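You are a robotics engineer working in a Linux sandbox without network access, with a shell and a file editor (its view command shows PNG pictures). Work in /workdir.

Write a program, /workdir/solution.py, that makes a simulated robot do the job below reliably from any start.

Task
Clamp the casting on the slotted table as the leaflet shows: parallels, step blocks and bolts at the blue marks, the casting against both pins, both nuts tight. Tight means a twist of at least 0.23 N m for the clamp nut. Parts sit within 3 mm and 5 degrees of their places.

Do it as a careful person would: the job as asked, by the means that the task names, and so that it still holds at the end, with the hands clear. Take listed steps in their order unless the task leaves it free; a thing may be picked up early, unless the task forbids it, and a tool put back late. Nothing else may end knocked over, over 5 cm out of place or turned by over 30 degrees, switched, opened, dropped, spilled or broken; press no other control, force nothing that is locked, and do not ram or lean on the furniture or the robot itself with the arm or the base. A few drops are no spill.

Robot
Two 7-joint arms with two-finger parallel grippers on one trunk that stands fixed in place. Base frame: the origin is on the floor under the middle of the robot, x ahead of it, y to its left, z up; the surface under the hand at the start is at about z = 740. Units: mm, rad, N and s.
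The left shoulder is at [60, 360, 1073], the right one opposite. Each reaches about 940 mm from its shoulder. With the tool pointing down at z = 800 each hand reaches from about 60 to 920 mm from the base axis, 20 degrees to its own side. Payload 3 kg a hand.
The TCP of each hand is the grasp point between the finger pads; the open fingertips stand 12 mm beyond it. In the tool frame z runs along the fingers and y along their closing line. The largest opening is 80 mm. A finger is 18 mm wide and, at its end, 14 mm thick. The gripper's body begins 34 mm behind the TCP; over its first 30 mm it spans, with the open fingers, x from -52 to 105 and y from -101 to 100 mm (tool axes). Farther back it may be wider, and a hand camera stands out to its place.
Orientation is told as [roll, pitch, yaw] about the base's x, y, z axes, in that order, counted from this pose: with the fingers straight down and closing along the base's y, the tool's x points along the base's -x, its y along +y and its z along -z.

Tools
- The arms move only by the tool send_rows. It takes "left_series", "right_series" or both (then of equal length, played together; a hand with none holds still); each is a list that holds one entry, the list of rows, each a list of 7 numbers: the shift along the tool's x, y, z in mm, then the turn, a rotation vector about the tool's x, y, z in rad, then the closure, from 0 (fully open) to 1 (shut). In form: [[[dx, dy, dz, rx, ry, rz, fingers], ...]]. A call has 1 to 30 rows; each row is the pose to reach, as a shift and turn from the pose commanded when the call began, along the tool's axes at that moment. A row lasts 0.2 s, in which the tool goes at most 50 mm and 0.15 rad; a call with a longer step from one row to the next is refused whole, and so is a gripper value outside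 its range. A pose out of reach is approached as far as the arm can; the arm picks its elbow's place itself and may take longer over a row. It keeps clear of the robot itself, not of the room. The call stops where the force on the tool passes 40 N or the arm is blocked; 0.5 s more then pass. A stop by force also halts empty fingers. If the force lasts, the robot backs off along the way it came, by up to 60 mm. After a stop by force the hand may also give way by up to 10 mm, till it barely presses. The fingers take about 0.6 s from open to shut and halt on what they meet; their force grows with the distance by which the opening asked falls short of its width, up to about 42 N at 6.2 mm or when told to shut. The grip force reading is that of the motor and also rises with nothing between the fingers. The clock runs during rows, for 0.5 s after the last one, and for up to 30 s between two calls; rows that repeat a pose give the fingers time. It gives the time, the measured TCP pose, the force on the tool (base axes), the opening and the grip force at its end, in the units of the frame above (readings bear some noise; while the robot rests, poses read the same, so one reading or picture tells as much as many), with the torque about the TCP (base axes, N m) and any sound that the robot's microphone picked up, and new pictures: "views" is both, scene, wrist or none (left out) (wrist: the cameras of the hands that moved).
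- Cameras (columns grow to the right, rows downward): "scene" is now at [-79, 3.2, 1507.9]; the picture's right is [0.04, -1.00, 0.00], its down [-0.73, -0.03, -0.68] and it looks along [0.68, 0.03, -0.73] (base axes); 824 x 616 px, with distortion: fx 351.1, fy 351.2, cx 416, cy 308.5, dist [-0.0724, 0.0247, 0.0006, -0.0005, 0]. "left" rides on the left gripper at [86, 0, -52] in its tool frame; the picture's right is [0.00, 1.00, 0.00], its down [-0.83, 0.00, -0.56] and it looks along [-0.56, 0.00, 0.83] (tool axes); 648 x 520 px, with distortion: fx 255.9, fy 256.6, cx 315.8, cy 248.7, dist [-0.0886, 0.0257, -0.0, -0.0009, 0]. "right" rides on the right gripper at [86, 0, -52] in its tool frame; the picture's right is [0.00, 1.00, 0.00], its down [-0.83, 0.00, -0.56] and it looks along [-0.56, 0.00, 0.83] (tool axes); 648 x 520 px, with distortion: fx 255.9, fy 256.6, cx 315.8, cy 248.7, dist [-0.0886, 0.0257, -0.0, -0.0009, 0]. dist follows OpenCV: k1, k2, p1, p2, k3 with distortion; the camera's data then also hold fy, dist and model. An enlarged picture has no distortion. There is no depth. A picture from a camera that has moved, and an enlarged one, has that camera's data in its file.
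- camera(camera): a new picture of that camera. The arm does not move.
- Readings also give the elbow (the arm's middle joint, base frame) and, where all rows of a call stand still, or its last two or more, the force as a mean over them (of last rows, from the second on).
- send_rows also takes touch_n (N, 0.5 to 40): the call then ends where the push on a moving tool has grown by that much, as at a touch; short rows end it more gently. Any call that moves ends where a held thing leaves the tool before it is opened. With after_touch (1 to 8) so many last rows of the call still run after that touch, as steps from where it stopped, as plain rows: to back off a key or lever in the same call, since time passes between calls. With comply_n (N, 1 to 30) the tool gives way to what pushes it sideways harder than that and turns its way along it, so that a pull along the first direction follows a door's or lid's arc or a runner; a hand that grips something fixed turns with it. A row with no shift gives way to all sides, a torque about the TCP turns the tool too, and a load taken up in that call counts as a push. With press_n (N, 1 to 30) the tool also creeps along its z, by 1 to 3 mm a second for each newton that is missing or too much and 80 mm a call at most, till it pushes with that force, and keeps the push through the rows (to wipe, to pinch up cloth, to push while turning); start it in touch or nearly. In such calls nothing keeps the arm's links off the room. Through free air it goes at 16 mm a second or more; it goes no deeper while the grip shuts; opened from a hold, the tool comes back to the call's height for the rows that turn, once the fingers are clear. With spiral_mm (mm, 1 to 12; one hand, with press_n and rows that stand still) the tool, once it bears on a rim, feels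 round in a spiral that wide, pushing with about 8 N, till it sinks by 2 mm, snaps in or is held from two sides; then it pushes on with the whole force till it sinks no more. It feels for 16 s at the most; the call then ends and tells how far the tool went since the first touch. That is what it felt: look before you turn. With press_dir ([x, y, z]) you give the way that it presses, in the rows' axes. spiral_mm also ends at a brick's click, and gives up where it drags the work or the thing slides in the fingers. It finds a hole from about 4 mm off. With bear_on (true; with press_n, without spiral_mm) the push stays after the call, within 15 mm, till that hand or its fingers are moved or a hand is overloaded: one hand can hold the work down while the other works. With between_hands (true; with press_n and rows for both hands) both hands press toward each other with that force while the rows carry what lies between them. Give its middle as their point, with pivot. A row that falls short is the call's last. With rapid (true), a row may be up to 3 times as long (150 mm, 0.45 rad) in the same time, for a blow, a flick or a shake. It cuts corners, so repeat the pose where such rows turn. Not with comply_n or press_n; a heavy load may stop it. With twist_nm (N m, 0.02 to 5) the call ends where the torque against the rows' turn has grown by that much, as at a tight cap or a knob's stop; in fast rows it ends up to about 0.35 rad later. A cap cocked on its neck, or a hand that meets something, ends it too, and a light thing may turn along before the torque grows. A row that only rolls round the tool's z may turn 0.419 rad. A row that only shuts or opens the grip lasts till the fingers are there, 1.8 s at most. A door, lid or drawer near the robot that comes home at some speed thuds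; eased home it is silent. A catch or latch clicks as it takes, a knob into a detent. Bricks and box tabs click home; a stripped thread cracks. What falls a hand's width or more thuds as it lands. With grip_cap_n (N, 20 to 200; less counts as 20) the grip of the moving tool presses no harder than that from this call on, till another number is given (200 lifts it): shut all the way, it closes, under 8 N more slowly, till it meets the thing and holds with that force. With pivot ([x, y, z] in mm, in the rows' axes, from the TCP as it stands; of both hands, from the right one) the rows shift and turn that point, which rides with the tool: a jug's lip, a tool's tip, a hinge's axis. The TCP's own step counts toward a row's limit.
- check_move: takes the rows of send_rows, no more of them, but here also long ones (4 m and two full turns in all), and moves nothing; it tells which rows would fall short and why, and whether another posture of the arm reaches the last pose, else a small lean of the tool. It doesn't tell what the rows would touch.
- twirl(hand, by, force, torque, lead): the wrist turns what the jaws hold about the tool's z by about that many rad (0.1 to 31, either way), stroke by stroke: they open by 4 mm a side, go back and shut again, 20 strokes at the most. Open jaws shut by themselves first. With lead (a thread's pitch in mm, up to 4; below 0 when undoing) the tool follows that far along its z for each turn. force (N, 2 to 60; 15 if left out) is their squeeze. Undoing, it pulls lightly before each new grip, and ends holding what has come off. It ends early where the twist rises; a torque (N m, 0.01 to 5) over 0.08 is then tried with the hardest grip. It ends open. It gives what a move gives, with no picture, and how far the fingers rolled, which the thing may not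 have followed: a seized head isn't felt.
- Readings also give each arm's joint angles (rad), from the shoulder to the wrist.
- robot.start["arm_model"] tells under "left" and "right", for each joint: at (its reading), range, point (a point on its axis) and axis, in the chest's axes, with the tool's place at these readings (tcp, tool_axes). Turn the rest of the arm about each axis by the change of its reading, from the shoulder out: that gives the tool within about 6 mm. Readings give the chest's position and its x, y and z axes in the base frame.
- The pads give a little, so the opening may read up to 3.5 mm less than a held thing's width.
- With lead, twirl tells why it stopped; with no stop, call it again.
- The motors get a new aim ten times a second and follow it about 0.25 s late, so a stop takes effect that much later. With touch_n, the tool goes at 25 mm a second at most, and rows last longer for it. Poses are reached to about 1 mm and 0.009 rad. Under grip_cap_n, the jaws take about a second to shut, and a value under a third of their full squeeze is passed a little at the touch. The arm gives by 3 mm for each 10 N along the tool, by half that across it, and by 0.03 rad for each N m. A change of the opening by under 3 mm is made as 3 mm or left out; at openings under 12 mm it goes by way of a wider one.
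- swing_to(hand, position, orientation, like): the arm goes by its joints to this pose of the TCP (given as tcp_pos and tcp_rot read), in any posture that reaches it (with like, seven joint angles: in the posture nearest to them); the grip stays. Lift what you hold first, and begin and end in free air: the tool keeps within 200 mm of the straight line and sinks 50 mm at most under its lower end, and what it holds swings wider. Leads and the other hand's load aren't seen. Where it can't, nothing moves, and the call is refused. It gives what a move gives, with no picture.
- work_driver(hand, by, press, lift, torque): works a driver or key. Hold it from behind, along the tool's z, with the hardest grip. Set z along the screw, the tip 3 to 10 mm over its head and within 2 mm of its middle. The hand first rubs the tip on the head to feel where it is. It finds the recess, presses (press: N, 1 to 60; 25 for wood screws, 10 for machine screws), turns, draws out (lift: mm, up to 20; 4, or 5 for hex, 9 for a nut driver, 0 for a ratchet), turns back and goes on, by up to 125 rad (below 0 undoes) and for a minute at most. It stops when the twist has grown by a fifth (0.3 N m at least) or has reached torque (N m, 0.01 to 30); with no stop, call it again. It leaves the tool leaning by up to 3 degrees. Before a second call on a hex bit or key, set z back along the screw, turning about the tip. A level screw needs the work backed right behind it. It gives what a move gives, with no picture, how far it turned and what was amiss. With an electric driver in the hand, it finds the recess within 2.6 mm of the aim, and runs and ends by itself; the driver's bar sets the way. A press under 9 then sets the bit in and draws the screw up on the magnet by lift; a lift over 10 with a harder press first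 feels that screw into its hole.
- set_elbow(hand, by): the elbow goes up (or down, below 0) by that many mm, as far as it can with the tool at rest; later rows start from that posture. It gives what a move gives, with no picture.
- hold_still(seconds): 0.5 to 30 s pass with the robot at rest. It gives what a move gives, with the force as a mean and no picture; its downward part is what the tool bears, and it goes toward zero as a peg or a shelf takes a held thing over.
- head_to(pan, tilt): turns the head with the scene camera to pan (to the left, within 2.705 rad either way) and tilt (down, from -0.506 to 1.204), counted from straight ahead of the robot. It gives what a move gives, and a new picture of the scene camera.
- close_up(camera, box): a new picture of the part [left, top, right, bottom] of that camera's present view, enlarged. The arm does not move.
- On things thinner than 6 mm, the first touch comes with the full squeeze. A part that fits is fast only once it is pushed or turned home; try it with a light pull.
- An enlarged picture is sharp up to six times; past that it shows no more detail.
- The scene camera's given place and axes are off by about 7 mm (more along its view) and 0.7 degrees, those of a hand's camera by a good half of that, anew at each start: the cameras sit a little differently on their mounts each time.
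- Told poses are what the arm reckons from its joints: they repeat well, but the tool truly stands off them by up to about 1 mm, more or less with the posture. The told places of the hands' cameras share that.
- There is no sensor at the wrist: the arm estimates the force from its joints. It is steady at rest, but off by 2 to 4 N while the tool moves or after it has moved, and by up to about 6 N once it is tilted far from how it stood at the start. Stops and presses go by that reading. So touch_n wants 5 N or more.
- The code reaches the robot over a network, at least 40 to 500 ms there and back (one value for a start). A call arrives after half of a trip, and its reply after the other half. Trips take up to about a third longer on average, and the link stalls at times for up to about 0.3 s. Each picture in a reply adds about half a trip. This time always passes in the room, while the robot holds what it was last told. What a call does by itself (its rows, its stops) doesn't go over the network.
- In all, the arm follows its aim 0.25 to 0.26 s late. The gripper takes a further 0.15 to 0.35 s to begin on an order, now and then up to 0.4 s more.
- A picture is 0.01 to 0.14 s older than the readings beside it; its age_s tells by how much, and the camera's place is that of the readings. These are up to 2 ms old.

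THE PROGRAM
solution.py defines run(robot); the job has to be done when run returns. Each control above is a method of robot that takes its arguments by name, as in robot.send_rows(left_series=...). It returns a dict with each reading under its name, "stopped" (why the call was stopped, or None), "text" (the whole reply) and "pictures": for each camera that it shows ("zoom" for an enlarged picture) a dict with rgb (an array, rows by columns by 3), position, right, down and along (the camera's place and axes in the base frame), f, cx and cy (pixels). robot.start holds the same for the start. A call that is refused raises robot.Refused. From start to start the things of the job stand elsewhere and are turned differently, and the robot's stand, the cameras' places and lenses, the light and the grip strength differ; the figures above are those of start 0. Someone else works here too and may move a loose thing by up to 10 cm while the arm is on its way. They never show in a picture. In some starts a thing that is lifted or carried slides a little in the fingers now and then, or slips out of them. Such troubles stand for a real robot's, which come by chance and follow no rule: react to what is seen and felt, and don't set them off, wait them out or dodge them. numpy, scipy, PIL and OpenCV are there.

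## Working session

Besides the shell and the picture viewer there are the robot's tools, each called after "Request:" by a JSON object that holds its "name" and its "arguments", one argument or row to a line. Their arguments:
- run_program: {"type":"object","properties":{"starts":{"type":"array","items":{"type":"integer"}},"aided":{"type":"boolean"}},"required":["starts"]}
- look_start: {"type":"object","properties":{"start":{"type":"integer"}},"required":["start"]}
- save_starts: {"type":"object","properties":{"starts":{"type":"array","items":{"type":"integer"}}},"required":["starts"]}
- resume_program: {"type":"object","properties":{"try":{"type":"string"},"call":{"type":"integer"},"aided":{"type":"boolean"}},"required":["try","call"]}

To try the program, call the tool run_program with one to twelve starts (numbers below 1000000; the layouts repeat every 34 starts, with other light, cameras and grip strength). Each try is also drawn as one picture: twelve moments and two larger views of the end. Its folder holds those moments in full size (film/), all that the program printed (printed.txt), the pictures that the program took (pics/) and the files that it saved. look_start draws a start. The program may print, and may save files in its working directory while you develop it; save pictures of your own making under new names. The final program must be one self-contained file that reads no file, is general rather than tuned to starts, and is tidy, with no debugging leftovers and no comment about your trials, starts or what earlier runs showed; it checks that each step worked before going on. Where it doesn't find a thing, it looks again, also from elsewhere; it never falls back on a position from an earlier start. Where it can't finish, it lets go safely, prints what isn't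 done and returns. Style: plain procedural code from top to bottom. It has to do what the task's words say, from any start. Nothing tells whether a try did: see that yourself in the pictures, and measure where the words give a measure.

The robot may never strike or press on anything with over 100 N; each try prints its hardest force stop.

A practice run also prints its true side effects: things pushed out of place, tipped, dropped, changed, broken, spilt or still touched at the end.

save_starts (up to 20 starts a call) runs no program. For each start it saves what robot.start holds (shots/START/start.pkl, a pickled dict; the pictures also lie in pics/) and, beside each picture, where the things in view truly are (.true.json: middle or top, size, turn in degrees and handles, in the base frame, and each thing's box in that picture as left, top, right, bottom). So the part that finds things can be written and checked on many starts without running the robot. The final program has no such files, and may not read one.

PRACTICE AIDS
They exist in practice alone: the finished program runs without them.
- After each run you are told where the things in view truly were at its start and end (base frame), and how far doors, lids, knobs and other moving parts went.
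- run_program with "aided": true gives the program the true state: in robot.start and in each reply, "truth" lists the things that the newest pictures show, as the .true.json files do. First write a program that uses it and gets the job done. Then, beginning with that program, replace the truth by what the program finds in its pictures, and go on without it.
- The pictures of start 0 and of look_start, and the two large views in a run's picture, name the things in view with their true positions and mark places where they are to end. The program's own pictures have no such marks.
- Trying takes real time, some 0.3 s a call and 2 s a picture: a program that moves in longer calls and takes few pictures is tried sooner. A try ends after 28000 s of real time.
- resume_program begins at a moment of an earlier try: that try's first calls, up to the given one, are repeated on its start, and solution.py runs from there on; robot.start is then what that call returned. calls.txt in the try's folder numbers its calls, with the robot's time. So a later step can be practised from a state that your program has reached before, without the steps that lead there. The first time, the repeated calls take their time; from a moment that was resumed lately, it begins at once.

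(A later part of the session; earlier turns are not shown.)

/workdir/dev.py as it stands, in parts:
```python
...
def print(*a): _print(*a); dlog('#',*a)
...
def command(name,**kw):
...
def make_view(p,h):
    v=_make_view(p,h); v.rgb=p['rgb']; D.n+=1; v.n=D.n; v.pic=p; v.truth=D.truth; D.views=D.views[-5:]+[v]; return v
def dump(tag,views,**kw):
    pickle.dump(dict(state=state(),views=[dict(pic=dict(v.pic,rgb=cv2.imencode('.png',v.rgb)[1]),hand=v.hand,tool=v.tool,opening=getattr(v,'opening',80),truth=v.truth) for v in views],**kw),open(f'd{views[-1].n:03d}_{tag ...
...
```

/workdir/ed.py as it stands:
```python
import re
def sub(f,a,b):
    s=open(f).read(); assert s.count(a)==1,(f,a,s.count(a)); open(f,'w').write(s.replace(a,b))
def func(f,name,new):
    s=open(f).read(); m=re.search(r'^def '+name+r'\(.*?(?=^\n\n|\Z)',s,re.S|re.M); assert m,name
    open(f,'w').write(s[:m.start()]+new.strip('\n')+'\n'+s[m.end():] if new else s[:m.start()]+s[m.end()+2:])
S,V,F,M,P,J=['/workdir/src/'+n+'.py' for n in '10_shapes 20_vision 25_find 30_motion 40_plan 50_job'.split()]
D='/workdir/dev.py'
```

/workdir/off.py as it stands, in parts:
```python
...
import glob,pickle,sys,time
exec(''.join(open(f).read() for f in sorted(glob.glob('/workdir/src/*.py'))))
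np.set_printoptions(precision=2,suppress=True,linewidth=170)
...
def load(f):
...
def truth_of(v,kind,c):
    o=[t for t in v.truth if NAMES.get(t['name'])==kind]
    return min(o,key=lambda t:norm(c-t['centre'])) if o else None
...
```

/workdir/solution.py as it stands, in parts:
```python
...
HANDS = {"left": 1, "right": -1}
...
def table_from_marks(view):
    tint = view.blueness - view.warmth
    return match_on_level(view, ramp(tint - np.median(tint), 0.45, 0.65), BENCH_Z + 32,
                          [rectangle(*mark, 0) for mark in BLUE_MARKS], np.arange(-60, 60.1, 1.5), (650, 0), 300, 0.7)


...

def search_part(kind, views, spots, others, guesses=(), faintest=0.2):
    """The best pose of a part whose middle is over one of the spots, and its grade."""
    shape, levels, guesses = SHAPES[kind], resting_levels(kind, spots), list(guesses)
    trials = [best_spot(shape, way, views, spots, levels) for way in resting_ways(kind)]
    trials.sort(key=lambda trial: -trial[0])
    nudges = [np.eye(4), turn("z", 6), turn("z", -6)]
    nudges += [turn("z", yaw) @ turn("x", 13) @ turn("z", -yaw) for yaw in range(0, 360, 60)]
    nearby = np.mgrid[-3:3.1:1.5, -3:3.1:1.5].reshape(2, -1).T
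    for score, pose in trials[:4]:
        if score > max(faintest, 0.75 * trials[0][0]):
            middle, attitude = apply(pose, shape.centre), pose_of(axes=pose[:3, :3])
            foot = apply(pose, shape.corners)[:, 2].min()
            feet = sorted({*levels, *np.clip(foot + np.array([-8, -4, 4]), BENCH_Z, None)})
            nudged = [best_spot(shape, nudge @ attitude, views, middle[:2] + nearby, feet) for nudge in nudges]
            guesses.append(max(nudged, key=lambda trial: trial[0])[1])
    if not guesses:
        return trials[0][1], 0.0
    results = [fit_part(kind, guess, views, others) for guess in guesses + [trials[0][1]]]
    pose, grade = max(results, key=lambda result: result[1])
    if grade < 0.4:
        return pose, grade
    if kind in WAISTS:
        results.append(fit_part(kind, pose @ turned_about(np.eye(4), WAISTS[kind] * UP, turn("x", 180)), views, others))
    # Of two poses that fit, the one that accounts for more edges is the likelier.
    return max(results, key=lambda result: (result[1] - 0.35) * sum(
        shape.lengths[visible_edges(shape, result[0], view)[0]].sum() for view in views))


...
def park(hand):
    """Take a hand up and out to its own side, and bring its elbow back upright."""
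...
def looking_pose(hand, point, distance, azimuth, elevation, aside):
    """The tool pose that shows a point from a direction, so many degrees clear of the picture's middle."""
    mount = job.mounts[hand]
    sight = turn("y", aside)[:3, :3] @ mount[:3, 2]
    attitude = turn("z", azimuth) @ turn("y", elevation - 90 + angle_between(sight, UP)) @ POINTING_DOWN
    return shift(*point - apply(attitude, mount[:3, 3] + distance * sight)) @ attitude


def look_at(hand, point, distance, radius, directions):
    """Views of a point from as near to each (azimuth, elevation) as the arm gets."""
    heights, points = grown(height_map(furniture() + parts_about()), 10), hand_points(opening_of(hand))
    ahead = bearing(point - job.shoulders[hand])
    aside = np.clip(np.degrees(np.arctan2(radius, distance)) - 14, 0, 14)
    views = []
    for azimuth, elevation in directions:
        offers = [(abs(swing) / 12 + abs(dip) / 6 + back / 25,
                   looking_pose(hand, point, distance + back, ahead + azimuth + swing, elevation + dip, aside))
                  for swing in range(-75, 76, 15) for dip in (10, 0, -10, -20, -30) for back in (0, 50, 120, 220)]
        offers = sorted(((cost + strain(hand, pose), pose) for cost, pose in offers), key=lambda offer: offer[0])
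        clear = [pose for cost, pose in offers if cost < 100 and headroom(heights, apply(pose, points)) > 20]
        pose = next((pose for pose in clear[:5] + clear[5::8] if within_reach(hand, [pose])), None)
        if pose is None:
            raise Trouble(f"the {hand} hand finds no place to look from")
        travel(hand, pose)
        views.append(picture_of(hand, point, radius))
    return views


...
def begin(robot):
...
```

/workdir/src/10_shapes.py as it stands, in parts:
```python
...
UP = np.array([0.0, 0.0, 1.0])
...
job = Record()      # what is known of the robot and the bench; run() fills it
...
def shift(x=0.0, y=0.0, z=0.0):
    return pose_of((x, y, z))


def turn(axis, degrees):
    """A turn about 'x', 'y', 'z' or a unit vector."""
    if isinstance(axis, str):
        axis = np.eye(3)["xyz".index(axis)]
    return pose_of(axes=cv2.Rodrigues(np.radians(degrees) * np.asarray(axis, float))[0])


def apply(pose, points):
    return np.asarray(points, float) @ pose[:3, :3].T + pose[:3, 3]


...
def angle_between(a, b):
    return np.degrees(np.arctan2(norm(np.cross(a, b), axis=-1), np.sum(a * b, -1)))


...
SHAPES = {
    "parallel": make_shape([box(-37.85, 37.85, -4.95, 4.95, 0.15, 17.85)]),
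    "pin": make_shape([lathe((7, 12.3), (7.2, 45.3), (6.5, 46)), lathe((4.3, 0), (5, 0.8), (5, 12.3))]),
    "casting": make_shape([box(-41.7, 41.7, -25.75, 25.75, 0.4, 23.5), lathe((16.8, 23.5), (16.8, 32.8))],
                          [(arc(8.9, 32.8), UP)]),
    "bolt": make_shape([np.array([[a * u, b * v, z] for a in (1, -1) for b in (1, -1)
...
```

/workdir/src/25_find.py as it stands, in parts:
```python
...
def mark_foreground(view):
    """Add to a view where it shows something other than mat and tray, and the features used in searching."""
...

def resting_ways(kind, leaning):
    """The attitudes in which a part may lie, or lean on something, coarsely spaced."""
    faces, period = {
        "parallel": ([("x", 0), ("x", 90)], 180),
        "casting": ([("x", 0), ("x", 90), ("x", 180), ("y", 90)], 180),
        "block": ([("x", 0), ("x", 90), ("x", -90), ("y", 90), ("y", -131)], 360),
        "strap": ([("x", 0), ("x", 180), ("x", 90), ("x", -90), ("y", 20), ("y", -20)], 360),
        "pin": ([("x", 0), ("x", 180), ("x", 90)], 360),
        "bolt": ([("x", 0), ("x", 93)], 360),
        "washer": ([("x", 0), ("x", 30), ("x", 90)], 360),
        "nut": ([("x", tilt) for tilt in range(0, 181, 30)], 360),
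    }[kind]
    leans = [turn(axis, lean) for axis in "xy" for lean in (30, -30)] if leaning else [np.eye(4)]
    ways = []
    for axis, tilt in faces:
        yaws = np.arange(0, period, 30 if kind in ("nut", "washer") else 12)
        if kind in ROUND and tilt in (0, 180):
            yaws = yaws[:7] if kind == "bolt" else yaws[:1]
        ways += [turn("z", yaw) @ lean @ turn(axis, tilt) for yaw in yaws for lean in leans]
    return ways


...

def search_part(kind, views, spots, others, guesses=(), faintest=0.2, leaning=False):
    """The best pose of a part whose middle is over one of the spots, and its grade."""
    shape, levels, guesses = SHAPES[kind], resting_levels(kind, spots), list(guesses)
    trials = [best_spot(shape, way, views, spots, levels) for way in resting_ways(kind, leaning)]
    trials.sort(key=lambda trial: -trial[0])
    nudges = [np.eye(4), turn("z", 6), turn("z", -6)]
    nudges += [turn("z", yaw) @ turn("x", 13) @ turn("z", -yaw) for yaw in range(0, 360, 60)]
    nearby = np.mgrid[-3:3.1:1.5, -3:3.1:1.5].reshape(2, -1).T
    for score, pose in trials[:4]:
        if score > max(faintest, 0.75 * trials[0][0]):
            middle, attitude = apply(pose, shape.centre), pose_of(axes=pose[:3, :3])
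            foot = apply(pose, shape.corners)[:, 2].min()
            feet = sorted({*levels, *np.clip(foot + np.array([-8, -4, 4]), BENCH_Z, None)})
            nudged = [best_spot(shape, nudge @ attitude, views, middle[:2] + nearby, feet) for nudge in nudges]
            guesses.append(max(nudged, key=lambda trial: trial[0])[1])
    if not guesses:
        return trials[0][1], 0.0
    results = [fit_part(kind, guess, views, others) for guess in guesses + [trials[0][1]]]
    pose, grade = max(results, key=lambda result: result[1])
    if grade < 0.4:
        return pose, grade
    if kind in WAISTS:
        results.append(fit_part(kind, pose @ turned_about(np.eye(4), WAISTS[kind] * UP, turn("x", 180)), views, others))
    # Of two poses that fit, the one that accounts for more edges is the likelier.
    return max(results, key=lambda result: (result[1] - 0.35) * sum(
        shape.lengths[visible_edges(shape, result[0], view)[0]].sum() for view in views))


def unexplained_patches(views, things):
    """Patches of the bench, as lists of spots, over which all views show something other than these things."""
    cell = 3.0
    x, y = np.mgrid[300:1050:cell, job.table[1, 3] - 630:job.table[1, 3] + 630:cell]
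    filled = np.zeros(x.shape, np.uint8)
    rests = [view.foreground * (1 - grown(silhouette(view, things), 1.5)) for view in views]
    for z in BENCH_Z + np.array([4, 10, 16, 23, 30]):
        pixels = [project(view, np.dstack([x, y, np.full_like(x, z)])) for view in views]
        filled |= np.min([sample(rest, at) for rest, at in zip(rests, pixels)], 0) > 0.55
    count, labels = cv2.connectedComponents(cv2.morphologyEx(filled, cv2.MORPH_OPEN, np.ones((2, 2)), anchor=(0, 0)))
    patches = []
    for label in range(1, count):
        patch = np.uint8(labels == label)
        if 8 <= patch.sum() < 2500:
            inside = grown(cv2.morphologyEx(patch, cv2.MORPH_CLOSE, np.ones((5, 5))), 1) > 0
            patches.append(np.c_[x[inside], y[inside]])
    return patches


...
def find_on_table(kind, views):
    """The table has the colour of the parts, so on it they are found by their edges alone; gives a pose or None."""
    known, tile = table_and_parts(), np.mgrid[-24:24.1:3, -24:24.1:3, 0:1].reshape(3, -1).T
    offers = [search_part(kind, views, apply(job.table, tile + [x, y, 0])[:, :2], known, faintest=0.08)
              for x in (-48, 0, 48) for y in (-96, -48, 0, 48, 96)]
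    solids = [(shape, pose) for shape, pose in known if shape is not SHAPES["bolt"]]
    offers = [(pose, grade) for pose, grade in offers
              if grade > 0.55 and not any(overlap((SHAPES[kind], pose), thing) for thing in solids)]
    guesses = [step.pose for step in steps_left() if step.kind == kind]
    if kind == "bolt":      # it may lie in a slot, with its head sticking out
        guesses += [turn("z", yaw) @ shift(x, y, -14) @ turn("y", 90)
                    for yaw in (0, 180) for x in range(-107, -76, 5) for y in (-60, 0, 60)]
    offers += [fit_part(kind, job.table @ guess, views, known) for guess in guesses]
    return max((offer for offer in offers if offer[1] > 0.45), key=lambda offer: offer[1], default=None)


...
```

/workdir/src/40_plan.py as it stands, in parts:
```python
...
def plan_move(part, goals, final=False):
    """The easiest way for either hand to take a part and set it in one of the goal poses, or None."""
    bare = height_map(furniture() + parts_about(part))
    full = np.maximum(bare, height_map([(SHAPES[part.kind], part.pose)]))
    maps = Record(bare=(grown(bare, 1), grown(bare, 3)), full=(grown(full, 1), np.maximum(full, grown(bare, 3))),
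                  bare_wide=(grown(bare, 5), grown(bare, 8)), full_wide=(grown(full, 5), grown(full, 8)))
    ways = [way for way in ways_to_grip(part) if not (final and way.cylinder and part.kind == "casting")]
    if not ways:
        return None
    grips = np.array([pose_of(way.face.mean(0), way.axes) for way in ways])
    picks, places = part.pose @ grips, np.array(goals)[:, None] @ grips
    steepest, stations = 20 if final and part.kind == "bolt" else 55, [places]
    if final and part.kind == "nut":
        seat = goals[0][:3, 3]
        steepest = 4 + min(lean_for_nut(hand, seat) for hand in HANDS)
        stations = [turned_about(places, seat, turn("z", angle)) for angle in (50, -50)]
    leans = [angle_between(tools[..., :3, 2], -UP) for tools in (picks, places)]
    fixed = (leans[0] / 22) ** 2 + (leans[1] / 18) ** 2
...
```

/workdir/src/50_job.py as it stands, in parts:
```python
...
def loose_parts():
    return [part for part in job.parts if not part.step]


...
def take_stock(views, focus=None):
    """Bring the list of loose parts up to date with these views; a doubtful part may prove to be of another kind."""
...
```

```bash
cd /workdir && python3 - <<'E'
from ed import *
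sub(F,'''def resting_ways(kind, leaning):
    """The attitudes in which a part may lie, or lean on something, coarsely spaced."""''','''def resting_ways(kind, lean=0):
    """The attitudes, coarsely spaced, in which a part may lie, or lean on something by so many degrees."""''')
sub(F,'''    leans = [turn(axis, lean) for axis in "xy" for lean in (30, -30)] if leaning else [np.eye(4)]
''','''    tips = [turn(axis, angle) for axis in "xy" for angle in (lean, -lean)] if lean else [np.eye(4)]
''')
sub(F,'''turn("z", yaw) @ lean @ turn(axis, tilt) for yaw in yaws for lean in leans]''','''turn("z", yaw) @ tip @ turn(axis, tilt) for yaw in yaws for tip in tips]''')
sub(F,'''def search_part(kind, views, spots, others, guesses=(), faintest=0.2, leaning=False):
    """The best pose of a part whose middle is over one of the spots, and its grade."""''','''def search_ways(kind, ways, views, spots, others, guesses, faintest):
    """The best pose of a part near one of these attitudes with its middle over one of the spots, and its grade."""''')
sub(F,'''for way in resting_ways(kind, leaning)]''','''for way in ways]''')
sub(F,'''def unexplained_patches(''','''def search_part(kind, views, spots, others, guesses=(), faintest=0.2):
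    """The best pose of a part over the spots, and its grade; it lies flat unless leaning fits clearly better."""
    flat = search_ways(kind, resting_ways(kind), views, spots, others, guesses, faintest)
    if 0.2 < flat[1] < 0.65:
        leaning = search_ways(kind, resting_ways(kind, 30), views, spots, others, (), faintest)
        if leaning[1] > flat[1] + 0.1:
            return leaning
    return flat


def unexplained_patches(''')
sub(F,'''    if kind == "bolt":      # it may lie in a slot, with its head sticking out
''','''    if kind == "bolt":      # it may stand anywhere in a slot, or lie in it with its head sticking out
        guesses += [shift(x, y, -19) for x in range(-70, 71, 4) for y in (-60, 60)]
''')
E
cat > t35.py <<'E'
import sys,os
src=sys.argv[1]
code=open('off.py').read().replace('/workdir/src/',f'/workdir/{src}/'); exec(code)
out={}
fs=[f for r in sys.argv[2].split(',') for f in sorted(glob.glob(f'runs/{r}*/d*_stock.pkl')+glob.glob(f'runs/{r}*/d*_table_*.pkl')) if int(f.split('/')[-1][1:4])<135]
for f in fs:
    d,V=load(f); t=time.time()
    if 'stock' in f:
        before={id(p):p.pose for p in job.parts}; keep=list(job.parts)
        take_stock(V,None if d['focus'] is None else job.parts[d['focus']])
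        res=[(p.kind,p.pose,p.grade) for p in loose_parts() if before.get(id(p)) is not p.pose]
    else:
        for v in V: mark_foreground(v)
        r=find_on_table(d['kind'],V); res=[(d['kind'],*r)] if r else []
    rows=[]
    for k,p,g in res:
        c=apply(p,SHAPES[k].centre); tr=[u for u in (truth_of(v,k,c) for v in V) if u]; tr=min(tr,key=lambda u:norm(c-u['centre'])) if tr else None
        rows.append((k,round(float(g),2),round(float(norm(c-tr['centre'])),1) if tr else 999,int(angle_between(p[:3,2],UP)),tr and tr['tilt']))
    out[f]=(rows,time.time()-t,d.get('focus'))
    pickle.dump(out,open(f't35_{src}.pkl','wb'))
print(len(out))
E
(nohup python3 t35.py src 026,027,029 > t35a.out 2>&1 &); (nohup python3 t35.py src_bak29 026,027,029 > t35b.out 2>&1 &); ls runs/02[679]*/d*_stock.pkl runs/02[679]*/d*_table_*.pkl | wc -l; grep -n "STEP\|^.*# \|STOP\|NOTE" runs/029_start54/dev.txt | cut -c1-220; grep -n "STOP\|# " runs/029_start5[67]/dev.txt | cut -c1-220
```

```text
652
6:[42 89s] ==== STEP back parallel
16:[70 125s] # Mishap: the back parallel does not sit in its place.
34:[120 189s] # Mishap: the washer is not where it was.
41:[133 235s] ==== STEP back parallel
51:[161 284s] ==== STEP front parallel
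61:[191 324s] # Mishap: the front parallel does not sit in its place.
69:[204 349s] ==== STEP front parallel
73:[218 366s] ==== STEP right pin
83:[247 410s] ==== STEP left pin
117:[339 561s] ==== STEP casting
125:[367 598s] ==== STEP casting
135:[400 648s] ==== STEP left bolt
146:[438 704s] # Mishap: the left bolt does not sit in its place.
154:[451 734s] ==== STEP left bolt
163:[477 766s] ==== STEP right bolt
174:[513 811s] ==== STEP right step block
184:[541 857s] ==== STEP left step block
194:[569 903s] ==== STEP left strap
202:[596 939s] ==== STEP left strap
213:[627 988s] ==== STEP right strap
224:[656 1046s] ==== STEP right washer
234:[684 1084s] ==== STEP left washer
244:[712 1118s] ==== STEP right nut
257:[836 1464s] STOP send_rows stopped in row 3 (right hand): the torque grew by the amount asked; the commanded pose is now the measured one
261:[847 1478s] ==== STEP left nut
278:[1048 2078s] STOP send_rows stopped in row 2 (left hand): the torque grew by the amount asked; the commanded pose is now the measured one
298:[1067 2104s] # The casting is clamped.
runs/029_start56/dev.txt:192:[646 1001s] STOP send_rows stopped in row 2 (right hand): the torque grew by the amount asked; the commanded pose is now the measured one
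runs/029_start56/dev.txt:201:[669 1026s] # Mishap: the nut is not where it was.
runs/029_start56/dev.txt:231:[785 1332s] STOP send_rows stopped in row 14 (left hand): the force on the tool passed its limit at 40 N (the readings are from after the stop); the commanded pose is now the measured one
runs/029_start56/dev.txt:234:[805 1377s] STOP send_rows stopped in row 3 (left hand): the torque grew by the amount asked; the commanded pose is now the measured one
runs/029_start56/dev.txt:254:[824 1402s] # The casting is clamped.
runs/029_start57/dev.txt:76:[253 386s] # Mishap: the left bolt does not sit in its place.
runs/029_start57/dev.txt:179:[619 1076s] STOP send_rows stopped in row 2 (right hand): the torque grew by the amount asked; the commanded pose is now the measured one
runs/029_start57/dev.txt:196:[754 1449s] STOP send_rows stopped in row 2 (left hand): the torque grew by the amount asked; the commanded pose is now the measured one
runs/029_start57/dev.txt:216:[773 1474s] # The casting is clamped.
```

```bash
cd /workdir && sed -n '1,116p;244,298p' runs/029_start54/dev.txt | cut -c1-190; echo; sed -n '178,236p' runs/029_start56/dev.txt | cut -c1-220
```

```text
[28 31s] leaflet (array([220. , -16. , -32.8]), np.float64(-11.0), np.float64(-26.254112996536172))
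[28 31s] == survey [ 762.8 -314.3  742.8] 0
[34 63s] stock v11 26.5s washer0.85 parallel0.84 nut0.84 strap0.74 pin0.73 parallel0.73 bolt0.70 block0.65 
[34 63s] == survey [762.8 285.7 742.8] 0
[42 89s] stock v13 15.0s washer0.86 strap0.83 block0.82 casting0.78 nut0.75 bolt0.64 
[42 89s] ==== STEP back parallel
[50 100s] stock v15 0.6s parallel0.88 | parallel err [ 2.1  1.  -0. ] tilt 0.0/0 dyaw -0.8
[51 101s] plan parallel 0.8s right cost 15.2 w 10 open 22 at [ 2.7  0.  19.6] lean 30/30
[54 104s]   pick_up v17 parallel 0.89 err [2.4 1.1 0.9] tilt 0.6/0 dyaw -0.7
[54 104s]   pick_up v17 parallel 0.88 err [2.4 1.1 0.9] tilt 0.6/0 dyaw -0.7
[61 114s]   hold v18 0.8s 0.85 moved [-0.7  1.1 -1.4] [0.2 0.4 0.6] err [0.5 3.2 0.9] tilt 0.7/1 dyaw -0.9
[61 114s]   measure_table v18 table 0.91 err [-0.7  0.7  0.9] tilt 0.2/0 dyaw -1.3
[67 122s]   lower 0.3
[70 125s]   measure_table v19 table 0.91 err [-1.   1.1  1.1] tilt 0.1/0 dyaw -1.2
[70 125s]   sits v19 back parallel False 0.93 [ 0.5 -2.6  0.1] 0.4 true [ 0.4 -3.1  0. ] -1 tilt 0
[70 125s] # Mishap: the back parallel does not sit in its place.
[71 126s] == survey [789.4 -22.7 740. ]
[77 132s] stock v20 1.3s parallel0.63 block0.79 washer0.41 strap0.83 block0.80 casting0.78 nut0.75 bolt0.64 
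[77 132s] == inspect
[83 137s] stock v22 0.2s parallel0.63 block0.79 
[83 142s]   on table pin 4s None
[83 145s]   on table washer 4s ('0.55', 'err [ -4.6 213.3  13.2] tilt 84.2/0 dyaw -17.1')
[89 153s] stock v24 0.4s parallel0.80 | parallel err [ 1.2  1.  -0. ] tilt 0.0/0 dyaw -0.7
[90 154s] plan parallel 1.0s right cost 8.6 w 10 open 22 at [-0.3  0.  18.5] lean 20/20
[93 156s]   pick_up v26 parallel 0.91 err [-0.1  1.7  0.5] tilt 0.5/0 dyaw -0.7
[93 156s]   pick_up v26 parallel 0.90 err [-0.1  1.6  0.5] tilt 0.5/0 dyaw -0.7
[100 166s]   hold v27 0.8s 0.85 moved [ 0.1  1.2 -0.1] [ 0.4 -0.4  0.8] err [1.4 1.9 0.7] tilt 0.7/0 dyaw -0.7
[106 173s]   lower 0.7
[114 181s] stock v28 0.5s washer0.41 | washer err [ -7.4 213.1  18.6] tilt 94.8/0 dyaw -16.7
[114 182s] plan washer 1.0s None
[117 186s] plan washer 4.1s left cost 15.9 w 25 open 37 at [ 0.   8.2 -3.2] lean 30/25
[120 189s]   pick_up v30 washer 0.18 err [ -7.2 213.1  18.6] tilt 94.8/0 dyaw -16.7
[120 189s]   pick_up v30 washer 0.19 err [ -7.1 213.1  18.6] tilt 94.9/0 dyaw -16.7
[120 189s] # Mishap: the washer is not where it was.
[121 191s] == survey [698.7 -42.4 740. ]
[127 208s] stock v31 12.3s washer0.77 parallel0.61 nut0.42 pin0.76 parallel0.74 bolt0.70 block0.74 washer0.74 block0.80 washer0.61 strap0.69 bolt0.52 pin0.47 
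[127 208s] == inspect
[133 220s] stock v33 1.8s washer0.77 parallel0.61 nut0.42 pin0.76 parallel0.74 bolt0.70 block0.74 strap0.69 
[133 226s]   on table pin 6s None
[133 235s]   on table nut 9s None
[133 235s] ==== STEP back parallel
[141 254s] stock v35 5.8s parallel0.89 strap0.69 block0.74 | parallel err [ 1.1  0.3 -0. ] tilt 0.0/0 dyaw -1.1
[142 258s] plan parallel 4.0s right cost 9.0 w 10 open 22 at [ 0.3  0.  17.1] lean 20/20
[145 260s]   pick_up v37 parallel 0.90 err [0.1 1.5 0.5] tilt 0.5/0 dyaw -1.0
[145 260s]   pick_up v37 parallel 0.90 err [0.1 1.5 0.5] tilt 0.5/0 dyaw -1.0
[152 271s]   hold v38 0.8s 0.87 moved [-0.   1.3 -0.4] [ 0.4 -0.1  0.7] err [-0.3  1.5  1.1] tilt 0.4/0 dyaw -1.0
[152 271s]   measure_table v38 table 0.93 err [-0.7  0.8  0.8] tilt 0.2/0 dyaw -1.2
[158 281s]   lower -0.6
[161 284s]   measure_table v39 table 0.93 err [-0.6  0.9  1.1] tilt 0.1/0 dyaw -1.2
[161 284s]   sits v39 back parallel True 0.91 [-0.2 -0.8  0.1] 0.1 true [-0.5 -1.3  0. ] 0 tilt 0
[161 284s] ==== STEP front parallel
[169 294s] stock v40 0.7s parallel0.88 | parallel err [ 0.6 -0.  -0. ] tilt 0.0/0 dyaw -1.1
[172 299s] plan parallel 5.0s left cost 9.2 w 76 open 80 at [ 0.  -1.1 16.5] lean 15/15
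[175 302s]   pick_up v42 parallel 0.94 err [ 1.2 -0.3  1. ] tilt 1.0/0 dyaw -1.2
[175 302s]   pick_up v42 parallel 0.94 err [ 1.2 -0.3  1. ] tilt 1.0/0 dyaw -1.2
[182 313s]   hold v43 1.1s 0.91 moved [-1.1  0.8 -1.1] [ 0.3 -2.1 -0.1] err [2.3 0.2 0.9] tilt 2.1/1 dyaw -0.6
[182 313s]   measure_table v43 table 0.87 err [1.1 0.8 1.1] tilt 0.1/0 dyaw -1.3
[188 321s]   lower 0.1
[191 324s]   measure_table v44 table 0.83 err [1.  0.8 0.9] tilt 0.1/0 dyaw -1.3
[191 324s]   sits v44 front parallel False 0.91 [-1.6  1.6  0.1] 0.4 true [-1.8  1.3  0. ] 0 tilt 0
[191 324s] # Mishap: the front parallel does not sit in its place.
[192 325s] == survey [765.3  -7.  740. ]
[198 335s] stock v45 5.2s washer0.72 parallel0.73 nut0.86 pin0.76 bolt0.70 washer0.74 block0.73 strap0.69 block0.81 pin0.44 
[198 335s] == inspect
[204 343s]   measure_table v48 table 0.88 err [ 0.1 -0.2  1. ] tilt 0.0/0 dyaw -1.2
[204 344s]   sits v47 back parallel True 0.83 [-0.3 -0.8  0.1] 0.1 true [-0.5 -1.3  0. ] 0 tilt 0
[204 344s] stock v47 0.7s washer0.72 parallel0.65 nut0.86 pin0.76 bolt0.70 strap0.69 block0.81 
[204 349s]   on table pin 5s None
[204 349s] ==== STEP front parallel
[212 360s] stock v49 0.5s parallel0.66 | parallel err [ 1.3 -0.2 -0. ] tilt 0.0/0 dyaw -1.3
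[218 366s]   measure_table v52 table 0.84 err [ 0.4 -0.   1.1] tilt 0.2/0 dyaw -1.1
[218 366s]   sits v51 front parallel True 0.75 [-1.3  1.6  0.1] 0.4 true [-1.8  1.3  0. ] 0 tilt 0
[218 366s] ==== STEP right pin
[226 377s] stock v53 3.0s pin0.83 bolt0.79 strap0.80 | pin err [0.6 0.  0.1] tilt 0.0/0 dyaw 8.0
[227 379s] plan pin 2.1s right cost 7.5 w 14 open 26 at [-4.6  0.9 47.3] lean 15/15
[230 381s]   pick_up v55 pin 0.87 err [1.  0.6 0.4] tilt 0.6/0 dyaw 8.0
[230 381s]   pick_up v55 pin 0.87 err [1.  0.6 0.4] tilt 0.6/0 dyaw 8.0
[237 392s]   hold v56 0.7s 0.79 moved [ 0.   0.4 -0.1] [ 0.3  0.1 -0.1] err [0.6 1.6 1.1] tilt 0.6/2 dyaw 8.5
[237 392s]   measure_table v56 table 0.92 err [0.9 1.2 1. ] tilt 0.2/0 dyaw -1.4
[244 407s]   lower -0.1
[247 410s]   measure_table v57 table 0.89 err [0.8 1.2 1. ] tilt 0.2/0 dyaw -1.4
[247 410s]   sits v57 right pin True 0.85 [0.6 0.4 0. ] 0.1 true [-0.3  0.   0. ] -41 tilt 0
[247 410s] ==== STEP left pin
[250 414s] == survey [762.2 285.8 742.8] 0
[256 420s] stock v58 1.4s washer0.85 strap0.83 block0.48 casting0.78 nut0.76 bolt0.66 
[256 420s] == survey [677.2 -14.2 742.8] 0
[262 432s] stock v60 6.1s washer0.75 nut0.89 bolt0.79 washer0.71 block0.77 block0.74 strap0.74 bolt0.60 washer0.56 
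[262 432s] == survey [ 762.2 -314.2  742.8] 0
[270 452s] stock v62 11.5s pin0.49 bolt0.73 nut0.41 strap0.46 nut0.74 
[276 464s] stock v64 4.8s washer0.72 block0.88 strap0.79 | washer err [1.1 0.3 0.6] tilt 0.0/0 dyaw -19.5
[276 464s] == inspect
[282 472s]   measure_table v67 table 0.86 err [ 0.4 -0.5  0.8] tilt 0.2/0 dyaw -1.3
[282 472s]   sits v66 front parallel True 0.89 [-1.5  1.5 -0.1] 0.2 true [-1.8  1.3  0. ] 0 tilt 0
[282 472s]   measure_table v67 table 0.86 err [ 0.4 -0.5  0.8] tilt 0.2/0 dyaw -1.3
[282 472s]   sits v66 right pin True 0.76 [0.3 0.  0.1] 0.0 true [-0.3  0.   0. ] -41 tilt 0
[282 472s]   measure_table v67 table 0.86 err [ 0.4 -0.5  0.8] tilt 0.2/0 dyaw -1.3
[282 473s]   sits v66 back parallel True 0.75 [-0.1 -1.1 -0. ] 0.1 true [-0.5 -1.3  0. ] 0 tilt 0
[282 473s] stock v66 0.5s block0.77 block0.88 
[282 479s]   on table pin 5s None
[282 479s] == survey [892.4 -14.5 742.8] 0
[288 487s] stock v68 1.8s washer0.71 strap0.83 block0.84 casting0.78 block0.88 
[288 487s] == survey [762.4 535.5 742.8] 0
[296 495s] stock v70 0.5s washer0.71 strap0.81 block0.84 casting0.83 bolt0.66 
[296 495s] == survey [ 762.4 -564.5  742.8] 0
[304 504s] stock v72 2.0s washer0.72 bolt0.73 block0.88 strap0.84 
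[304 504s] == survey [562.4 235.5 742.8] 0
[312 519s] stock v74 8.0s strap0.76 casting0.73 nut0.76 bolt0.59 nut0.74 pin0.84 washer0.77 block0.74 
[318 527s] stock v76 0.6s pin0.84 | pin err [0.3 0.7 0.1] tilt 0.0/0 dyaw -15.0
[319 529s] plan pin 2.1s left cost 10.2 w 14 open 26 at [-1.3  0.  32.7] lean 25/25
[322 532s]   pick_up v78 pin 0.87 err [0.8 1.7 0.9] tilt 0.4/0 dyaw -15.0
[322 532s]   pick_up v78 pin 0.87 err [0.8 1.7 0.9] tilt 0.4/0 dyaw -15.1
[329 542s]   hold v79 1.2s 0.86 moved [ 0.7  1.5 -1.3] [-0.3 -0.3  0.1] err [1.4 0.6 1.3] tilt 0.6/0 dyaw -16.2
[329 542s]   measure_table v79 table 0.89 err [0.5 1.9 1. ] tilt 0.1/0 dyaw -1.3
[336 558s]   lower -0.1
[339 561s]   measure_table v80 table 0.88 err [0.6 2.2 0.9] tilt 0.1/0 dyaw -1.3
[339 561s]   sits v80 left pin True 0.72 [0.8 0.  0. ] 0.0 true [ 0.5 -0.   0. ] 15 tilt 0
[712 1118s] ==== STEP right nut
[720 1127s] stock v144 0.7s nut0.85 | nut err [0.6 0.8 0. ] tilt 0.0/0 dyaw -40.6
[721 1128s] plan nut 1.2s right cost 5.2 w 28 open 40 at [ 0.   0.  15.3] lean 0/0
[724 1131s]   pick_up v146 nut 0.86 err [0.8 1.1 0.6] tilt 0.9/0 dyaw -40.6
[724 1131s]   pick_up v146 nut 0.85 err [0.8 1.1 0.6] tilt 1.1/0 dyaw -40.6
[731 1143s]   hold v147 0.9s 0.75 moved [-0.1  1.  -0.9] [ 0.1 -1.1  0. ] err [0.7 0.8 1.1] tilt 1.3/1 dyaw -40.9
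[731 1143s]   measure_table v147 table 0.88 err [ 1.2 -0.   0.8] tilt 0.3/0 dyaw -1.0
[731 1143s]   over_bolt v147 bolt 0.78 err [0.4 1.1 0.5] tilt 0.2/0 dyaw -0.7
[737 1164s]   lower -0.6
[805 1378s]   stroke 10 162 {} False rolled 162 (27.5, 24.9) off [-1.   0.6 -0.2] bolt[  0.3 -59.9  24.2]-4 strap[  0.7 -69.8  47.2]0 nut[  0.4 -59.9  67.2]-100
[812 1400s]   stroke 11 162 {} False rolled 162 (27.0, 25.3) off [-0.1  0.  -0.1] bolt[  0.3 -59.9  24.2]-3 strap[  0.7 -69.8  47.2]0 nut[  0.4 -59.9  67.2]99
[819 1422s]   stroke 12 162 {} False rolled 162 (26.9, 25.4) off [ 0.1 -0.8 -0. ] bolt[  0.3 -59.9  25.2]-5 strap[  1.2 -70.7  47.2]0 nut[  0.4 -59.9  67.2]-56
[826 1440s]   stroke 13 162 {} False rolled 162 (27.2, 25.1) off [-0.2 -0.3  0.8] bolt[  0.3 -59.9  25.2]-5 strap[  0.7 -69.8  47.2]0 nut[  0.4 -59.9  67.2]-63
[836 1464s] STOP send_rows stopped in row 3 (right hand): the torque grew by the amount asked; the commanded pose is now the measured one
[839 1468s]   stroke 15 90 {'twist_nm': 0.26} True rolled 22 (26.9, 25.4) off [-0.4 -0.5  0.3] bolt[  0.3 -59.9  25.2]-5 strap[  0.7 -69.8  47.2]-1 nut[  0.4 -59.9  67.2]-63
[847 1478s]   measure_table v149 table 0.91 err [ 1.4 -0.5  0.7] tilt 0.3/0 dyaw -1.2
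[847 1478s]   GAP v149 0.74 bolt[  0.3 -59.9  25.2]-5 strap[  0.7 -69.8  47.2]-1 nut[  0.4 -59.9  67.2]-63
[847 1478s] ==== STEP left nut
[855 1488s] stock v150 0.7s nut0.73 | nut err [0.9 0.1 0.9] tilt 40.9/41 dyaw -42.3
[856 1489s] plan nut 1.1s left cost 14.8 w 28 open 40 at [-0.4  1.5 18.2] lean 31/10
[859 1493s]   pick_up v152 nut 0.71 err [-0.6 -1.3  1.1] tilt 40.5/41 dyaw -41.5
[859 1494s]   pick_up v152 nut 0.84 err [-0.7 -1.4  1. ] tilt 40.9/41 dyaw -40.6
[867 1510s]   hold v153 0.8s 0.86 moved [-0.6  1.4  0.6] [ 0.  -0.3 -0. ] err [2.3 0.8 1.3] tilt 0.4/0 dyaw -38.0
[867 1510s]   measure_table v153 table 0.74 err [0.4 1.2 0.7] tilt 0.0/0 dyaw -1.1
[867 1510s]   over_bolt v153 bolt 0.63 err [0.9 1.2 0.3] tilt 0.1/0 dyaw -1.2
[873 1533s]   lower -0.5
[941 1763s]   stroke 10 96 {} False rolled 94 (27.4, 25.1) off [-0.5 -0.2 -0.1] bolt[-1.6 59.5 24.2]-4 strap[-2.  67.1 48.2]1 nut[-1.6 59.5 70.2]146
[948 1779s]   stroke 11 96 {} False rolled 94 (27.5, 25.5) off [-0.3  0.9  0.3] bolt[-1.6 59.5 24.2]-4 strap[-2.  67.1 48.2]1 nut[-1.6 59.5 69.2]51
[955 1795s]   stroke 12 96 {} False rolled 94 (27.5, 25.1) off [-0.7  0.5  0.1] bolt[-1.6 59.5 24.2]-4 strap[-2.  67.1 48.2]1 nut[-1.6 59.5 69.2]-45
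[962 1810s]   stroke 13 96 {} False rolled 94 (27.2, 25.0) off [-0.4  0.4 -0. ] bolt[-1.6 59.5 24.2]-4 strap[-2.  67.1 48.2]1 nut[-1.6 59.5 69.2]-142
[1023 1995s]   stroke 23 96 {} False rolled 95 (27.5, 24.9) off [-0.1  0.3  0.2] bolt[-3.  59.9 25.2]-5 strap[-1.6 66.2 47.2]0 nut[-3.  59.9 67.2]-107
[1030 2020s]   stroke 24 90 {'twist_nm': 0.26} False rolled 88 (27.0, 25.0) off [ 0.  -0.8  0.4] bolt[-3.  59.9 25.2]-5 strap[-1.6 66.2 47.2]0 nut[-3.  59.9 67.2]-108
[1037 2043s]   stroke 25 90 {'twist_nm': 0.26} False rolled 88 (27.0, 24.8) off [0.2 0.4 0.4] bolt[-3.  59.9 25.2]-5 strap[-1.6 66.2 47.2]0 nut[-3.  59.9 67.2]-108
[1044 2072s]   stroke 26 90 {'twist_nm': 0.26} False rolled 88 (26.9, 24.6) off [-0.3  0.2  0.5] bolt[-3.  59.9 25.2]-5 strap[-1.6 66.2 47.2]0 nut[-3.  59.9 67.2]-109
[1048 2078s] STOP send_rows stopped in row 2 (left hand): the torque grew by the amount asked; the commanded pose is now the measured one
[1051 2084s]   stroke 27 90 {'twist_nm': 0.26} True rolled 0 (27.0, 25.4) off [-0.3  0.1 -0.6] bolt[-3.  59.9 25.2]-5 strap[-1.6 66.2 47.2]0 nut[-3.  59.9 67.2]-109
[1058 2090s]   measure_table v155 table 0.87 err [-0.5  0.8  1.1] tilt 0.1/0 dyaw -1.3
[1058 2090s]   GAP v155 0.21 bolt[-3.  59.9 25.2]-5 strap[-1.6 66.2 47.2]0 nut[-3.  59.9 67.2]-109
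[1058 2090s] == inspect
[1064 2096s]   measure_table v157 table 0.83 err [-0.1  0.1  1.2] tilt 0.1/0 dyaw -1.2
[1064 2096s]   sits v156 left strap True 0.85 [-0.8 -2.7  0. ] 0.8 true [ 0.  -2.8 -0.5] -1 tilt 0
[1064 2096s]   measure_table v157 table 0.83 err [-0.1  0.1  1.2] tilt 0.1/0 dyaw -1.2
[1064 2096s]   sits v156 casting True 0.75 [ 0.2 -1.3 -0.1] 0.2 true [ 0.4 -0.9 -0.6] 0 tilt 0
[1064 2096s]   measure_table v157 table 0.84 err [-0.1  0.1  1.2] tilt 0.1/0 dyaw -1.2
[1064 2097s]   sits v156 left nut True 0.84 [-1.4 -0.2 -0. ] 0.1 true [-1.5 -0.  -0. ] -20 tilt 0
[1064 2097s]   measure_table v157 table 0.84 err [-0.1  0.1  1.2] tilt 0.1/0 dyaw -1.2
[1064 2097s]   sits v156 right nut True 0.81 [-0.1  0.4  0. ] 0.0 true [-0.7  0.1 -0. ] 27 tilt 0
[1064 2097s]   measure_table v157 table 0.84 err [-0.1  0.1  1.2] tilt 0.1/0 dyaw -1.3
[1064 2097s]   sits v156 right strap True 0.83 [-0.5 -1.   0.1] 0.6 true [-0.6 -0.8 -0.5] -1 tilt 0
[1064 2097s]   measure_table v157 table 0.84 err [-0.1  0.1  1.2] tilt 0.1/0 dyaw -1.3
[1064 2098s]   sits v156 left step block True 0.85 [ 0.2 -0.1 -0. ] 0.9 true [0.9 0.6 0. ] -1 tilt 0
[1064 2098s]   measure_table v157 table 0.84 err [-0.1  0.1  1.2] tilt 0.1/0 dyaw -1.3
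[1064 2098s]   sits v156 right step block True 0.86 [ 0.5 -0.2  0.1] 1.0 true [-0.1 -0.4  0. ] -1 tilt 0
[1064 2098s] stock v156 0.2s  
[1067 2104s] # The casting is clamped.

[522 709s]   sits v101 left washer True 0.78 [-0.1 -1.   0. ] 0.0 true [ 0.1 -1.  -0.5] 4 tilt 0
[522 709s] ==== STEP right nut
[530 716s] stock v102 0.7s nut0.85 | nut err [0.3 0.1 0. ] tilt 0.0/0 dyaw 15.2
[531 717s] plan nut 0.9s right cost 5.0 w 28 open 40 at [ 0.   0.  15.3] lean 0/0
[534 719s]   pick_up v104 nut 0.84 err [0.1 0.3 0.2] tilt 0.7/0 dyaw 15.2
[534 719s]   pick_up v104 nut 0.83 err [0.1 0.3 0.2] tilt 0.9/0 dyaw 15.2
[541 729s]   hold v105 1.4s 0.79 moved [-0.3  0.  -0.3] [ 0.  -0.5  0. ] err [ 0.9  0.2 -0. ] tilt 0.6/0 dyaw 15.1
[541 729s]   measure_table v105 table 0.87 err [-0.4  0.2 -0.2] tilt 0.1/0 dyaw 0.1
[541 729s]   over_bolt v105 bolt 0.78 err [ 0.2  0.5 -0.7] tilt 0.2/0 dyaw 0.1
[547 742s]   lower -1.3
[615 930s]   stroke 10 160 {} False rolled 160 (26.6, 27.9) off [ 0.1 -1.  -0.3] bolt[  0.1 -59.8  25.2]-5 strap[ -0.1 -67.8  48.2]-0 nut[  0.1 -59.8  68.2]97
[622 946s]   stroke 11 160 {} False rolled 160 (27.2, 28.0) off [-0.2  0.9 -0.1] bolt[  0.1 -59.8  25.2]-5 strap[ -0.1 -67.8  48.2]-0 nut[  0.1 -59.8  68.2]-63
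[629 962s]   stroke 12 160 {} False rolled 160 (27.4, 27.4) off [-0.4 -0.1  0.1] bolt[  0.1 -59.8  26.2]-6 strap[ -0.1 -67.8  48.2]-0 nut[  0.1 -59.8  68.2]142
[636 977s]   stroke 13 160 {} False rolled 160 (26.9, 28.4) off [0.  0.8 0. ] bolt[  0.1 -59.8  26.2]-6 strap[ -0.1 -67.8  48.2]-0 nut[  0.1 -59.8  68.2]123
[646 1001s] STOP send_rows stopped in row 2 (right hand): the torque grew by the amount asked; the commanded pose is now the measured one
[649 1004s]   stroke 15 90 {'twist_nm': 0.26} True rolled 6 (26.9, 28.1) off [0.1 0.4 0.6] bolt[  0.1 -59.8  26.2]-6 strap[ -0.1 -67.8  48.2]-0 nut[  0.1 -59.8  68.2]129
[657 1013s]   measure_table v107 table 0.82 err [-0.1  0.1 -0.7] tilt 0.2/0 dyaw 0.1
[657 1013s]   GAP v107 0.29 bolt[  0.1 -59.8  26.2]-6 strap[ -0.1 -67.8  48.2]-0 nut[  0.1 -59.8  68.2]129
[657 1013s] ==== STEP left nut
[665 1022s] stock v108 0.6s nut0.88 | nut err [ 0.1 -0.5  0. ] tilt 0.0/0 dyaw 14.9
[666 1023s] plan nut 1.1s left cost 5.0 w 28 open 40 at [ 0.   0.  15.3] lean 0/0
[669 1026s]   pick_up v110 nut 0.00 err [ -2.9 -84.5   0.1] tilt 0.0/0 dyaw 14.9
[669 1026s]   pick_up v110 nut 0.00 err [ -2.9 -84.5   0.1] tilt 0.0/0 dyaw 14.9
[669 1026s] # Mishap: the nut is not where it was.
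[670 1027s] == survey [520.6 132.3 740. ]
[676 1032s] stock v111 0.8s nut0.84 
[676 1033s] == inspect
[682 1039s]   measure_table v114 table 0.87 err [-0.4 -0.3 -0.4] tilt 0.3/0 dyaw 0.0
[682 1039s]   sits v113 right strap True 0.77 [-0.1  0.7 -0.1] 0.1 true [-0.4  1.  -0.5] 0 tilt 0
[682 1039s]   measure_table v114 table 0.87 err [-0.4 -0.3 -0.4] tilt 0.3/0 dyaw 0.0
[682 1040s]   sits v113 left step block True 0.82 [ 0.6 -1.3 -0. ] 0.1 true [ 0.4 -0.5  0. ] 0 tilt 0
[682 1040s]   measure_table v114 table 0.87 err [-0.4 -0.3 -0.4] tilt 0.3/0 dyaw 0.0
[682 1040s]   sits v113 right nut True 0.82 [ 0.7  0.  -0.1] 0.1 true [-0.1 -0.  -0. ] 39 tilt 0
[682 1040s]   measure_table v114 table 0.87 err [-0.4 -0.3 -0.4] tilt 0.3/0 dyaw 0.0
[682 1040s]   sits v113 left strap True 0.82 [-0.3 -1.3 -0. ] 0.5 true [-0.6 -0.9 -0.5] -1 tilt 0
[682 1040s]   measure_table v114 table 0.87 err [-0.4 -0.3 -0.4] tilt 0.3/0 dyaw 0.0
[682 1041s]   sits v113 left washer True 0.73 [ 0.2 -1.3  0.1] 0.0 true [ 0.1 -1.  -0.5] 4 tilt 0
[682 1041s]   measure_table v114 table 0.87 err [-0.4 -0.3 -0.4] tilt 0.3/0 dyaw 0.0
[682 1041s]   sits v113 casting True 0.83 [ 1.1 -0.2 -0.2] 0.1 true [ 1.  -0.  -0.6] 0 tilt 0
[682 1041s]   measure_table v114 table 0.87 err [-0.4 -0.3 -0.4] tilt 0.3/0 dyaw 0.0
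[682 1042s]   sits v113 right step block True 0.84 [ 0.1  0.1 -0.1] 0.2 true [-0.4  0.4  0. ] -1 tilt 0
[682 1042s] stock v113 0.2s  
[682 1042s] ==== STEP left nut
[690 1053s] stock v115 0.7s nut0.87 | nut err [ 0.3 -0.5  0. ] tilt 0.0/0 dyaw 14.2
[691 1054s] plan nut 1.1s left cost 4.9 w 28 open 40 at [ 0.   0.  15.3] lean 0/0
[694 1056s]   pick_up v117 nut 0.85 err [ 0.3 -0.5  0.3] tilt 0.4/0 dyaw 14.2
[694 1056s]   pick_up v117 nut 0.85 err [ 0.3 -0.5  0.3] tilt 0.5/0 dyaw 14.2
[701 1068s]   hold v118 0.8s 0.82 moved [-0.1 -0.5 -0.4] [ 0.  -0.3 -0. ] err [ 0.  -0.8  0.5] tilt 0.3/0 dyaw 14.0
[701 1068s]   measure_table v118 table 0.89 err [-0.2 -0.7 -0.1] tilt 0.0/0 dyaw -0.0
[701 1068s]   over_bolt v118 bolt 0.77 err [-0.4 -1.5 -0.5] tilt 0.2/0 dyaw -1.0
[706 1089s]   lower -1.0
[774 1295s]   stroke 10 164 {} False rolled 163 (27.2, 28.2) off [-0.1  0.3  0.2] bolt[ 0.6 60.3 25.2]-4 strap[ 0.8 68.3 48.2]-0 nut[ 0.6 60.3 68.2]-45
[781 1315s]   stroke 11 164 {} False rolled 164 (26.6, 28.2) off [-0.1  0.8 -0.2] bolt[ 0.6 60.3 25.2]-5 strap[ 0.8 68.3 48.2]-0 nut[ 0.6 60.3 68.2]156
[785 1332s] STOP send_rows stopped in row 14 (left hand): the force on the tool passed its limit at 40 N (the readings are from after the stop); the commanded pose is now the measured one
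[788 1335s]   stroke 12 164 {} True rolled 144 (26.9, 28.0) off [-1.3 -2.  -0.2] bolt[ 0.6 60.3 26.2]-5 strap[ 0.8 68.3 48.2]-0 nut[ 0.6 60.3 68.2]24
[795 1354s]   stroke 13 164 {} False rolled 163 (26.9, 27.8) off [-0.1  0.1  0.7] bolt[ 0.6 60.3 26.2]-6 strap[ 0.8 68.3 48.2]-0 nut[ 0.6 60.3 68.2]11
[805 1377s] STOP send_rows stopped in row 3 (left hand): the torque grew by the amount asked; the commanded pose is now the measured one
[808 1381s]   stroke 15 90 {'twist_nm': 0.26} True rolled 15 (26.9, 27.6) off [-0.3  1.4 -0.8] bolt[ 0.6 60.3 26.2]-6 strap[ 0.8 68.3 48.2]-0 nut[ 0.6 60.3 68.2]10
[815 1387s]   measure_table v120 table 0.88 err [-0.2 -0.3 -0.3] tilt 0.1/0 dyaw 0.0
```

```bash
cd /workdir && cp -r src /tmp/src_t35 && python3 - <<'E'
from ed import *
sub(M,'''def look_at(hand, point, distance, radius, directions):
    """Views of a point from as near to each (azimuth, elevation) as the arm gets."""''','''def look_at(hand, point, distance, radius, directions, sideways=0):
    """Views of a point from as near to each (azimuth, elevation) as the arm gets, the hand so many mm off the line."""''')
sub(M,'''                   looking_pose(hand, point, distance + back, ahead + azimuth + swing, elevation + dip, aside))
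''','''                   looking_pose(hand, point, distance + back, ahead + azimuth + swing, elevation + dip, aside)
                   @ shift(y=sideways))
''')
E
cat src/*.py > solution.py; cat dev.py >> solution.py; cat >> solution.py <<'E'
def run(robot):
    begin(robot)
    for hand in HANDS: park(hand)
    table, score = table_from_marks(make_view(command("head_to", pan=0, tilt=0.82)["pictures"]["scene"], "scene"))
    job.table=table; views=[]
    for hand in HANDS:
        for direction,side in (((0,45),0),((-55,60),0),((55,60),0),((0,55),130),((0,55),-130),((-55,60),90),((55,60),-90)):
            views+=look_at(hand, table[:3, 3], 250, 115, [direction], side)
    dump('cal',views)
E
python3 -c "import solution"
```

```text
(no output)
```

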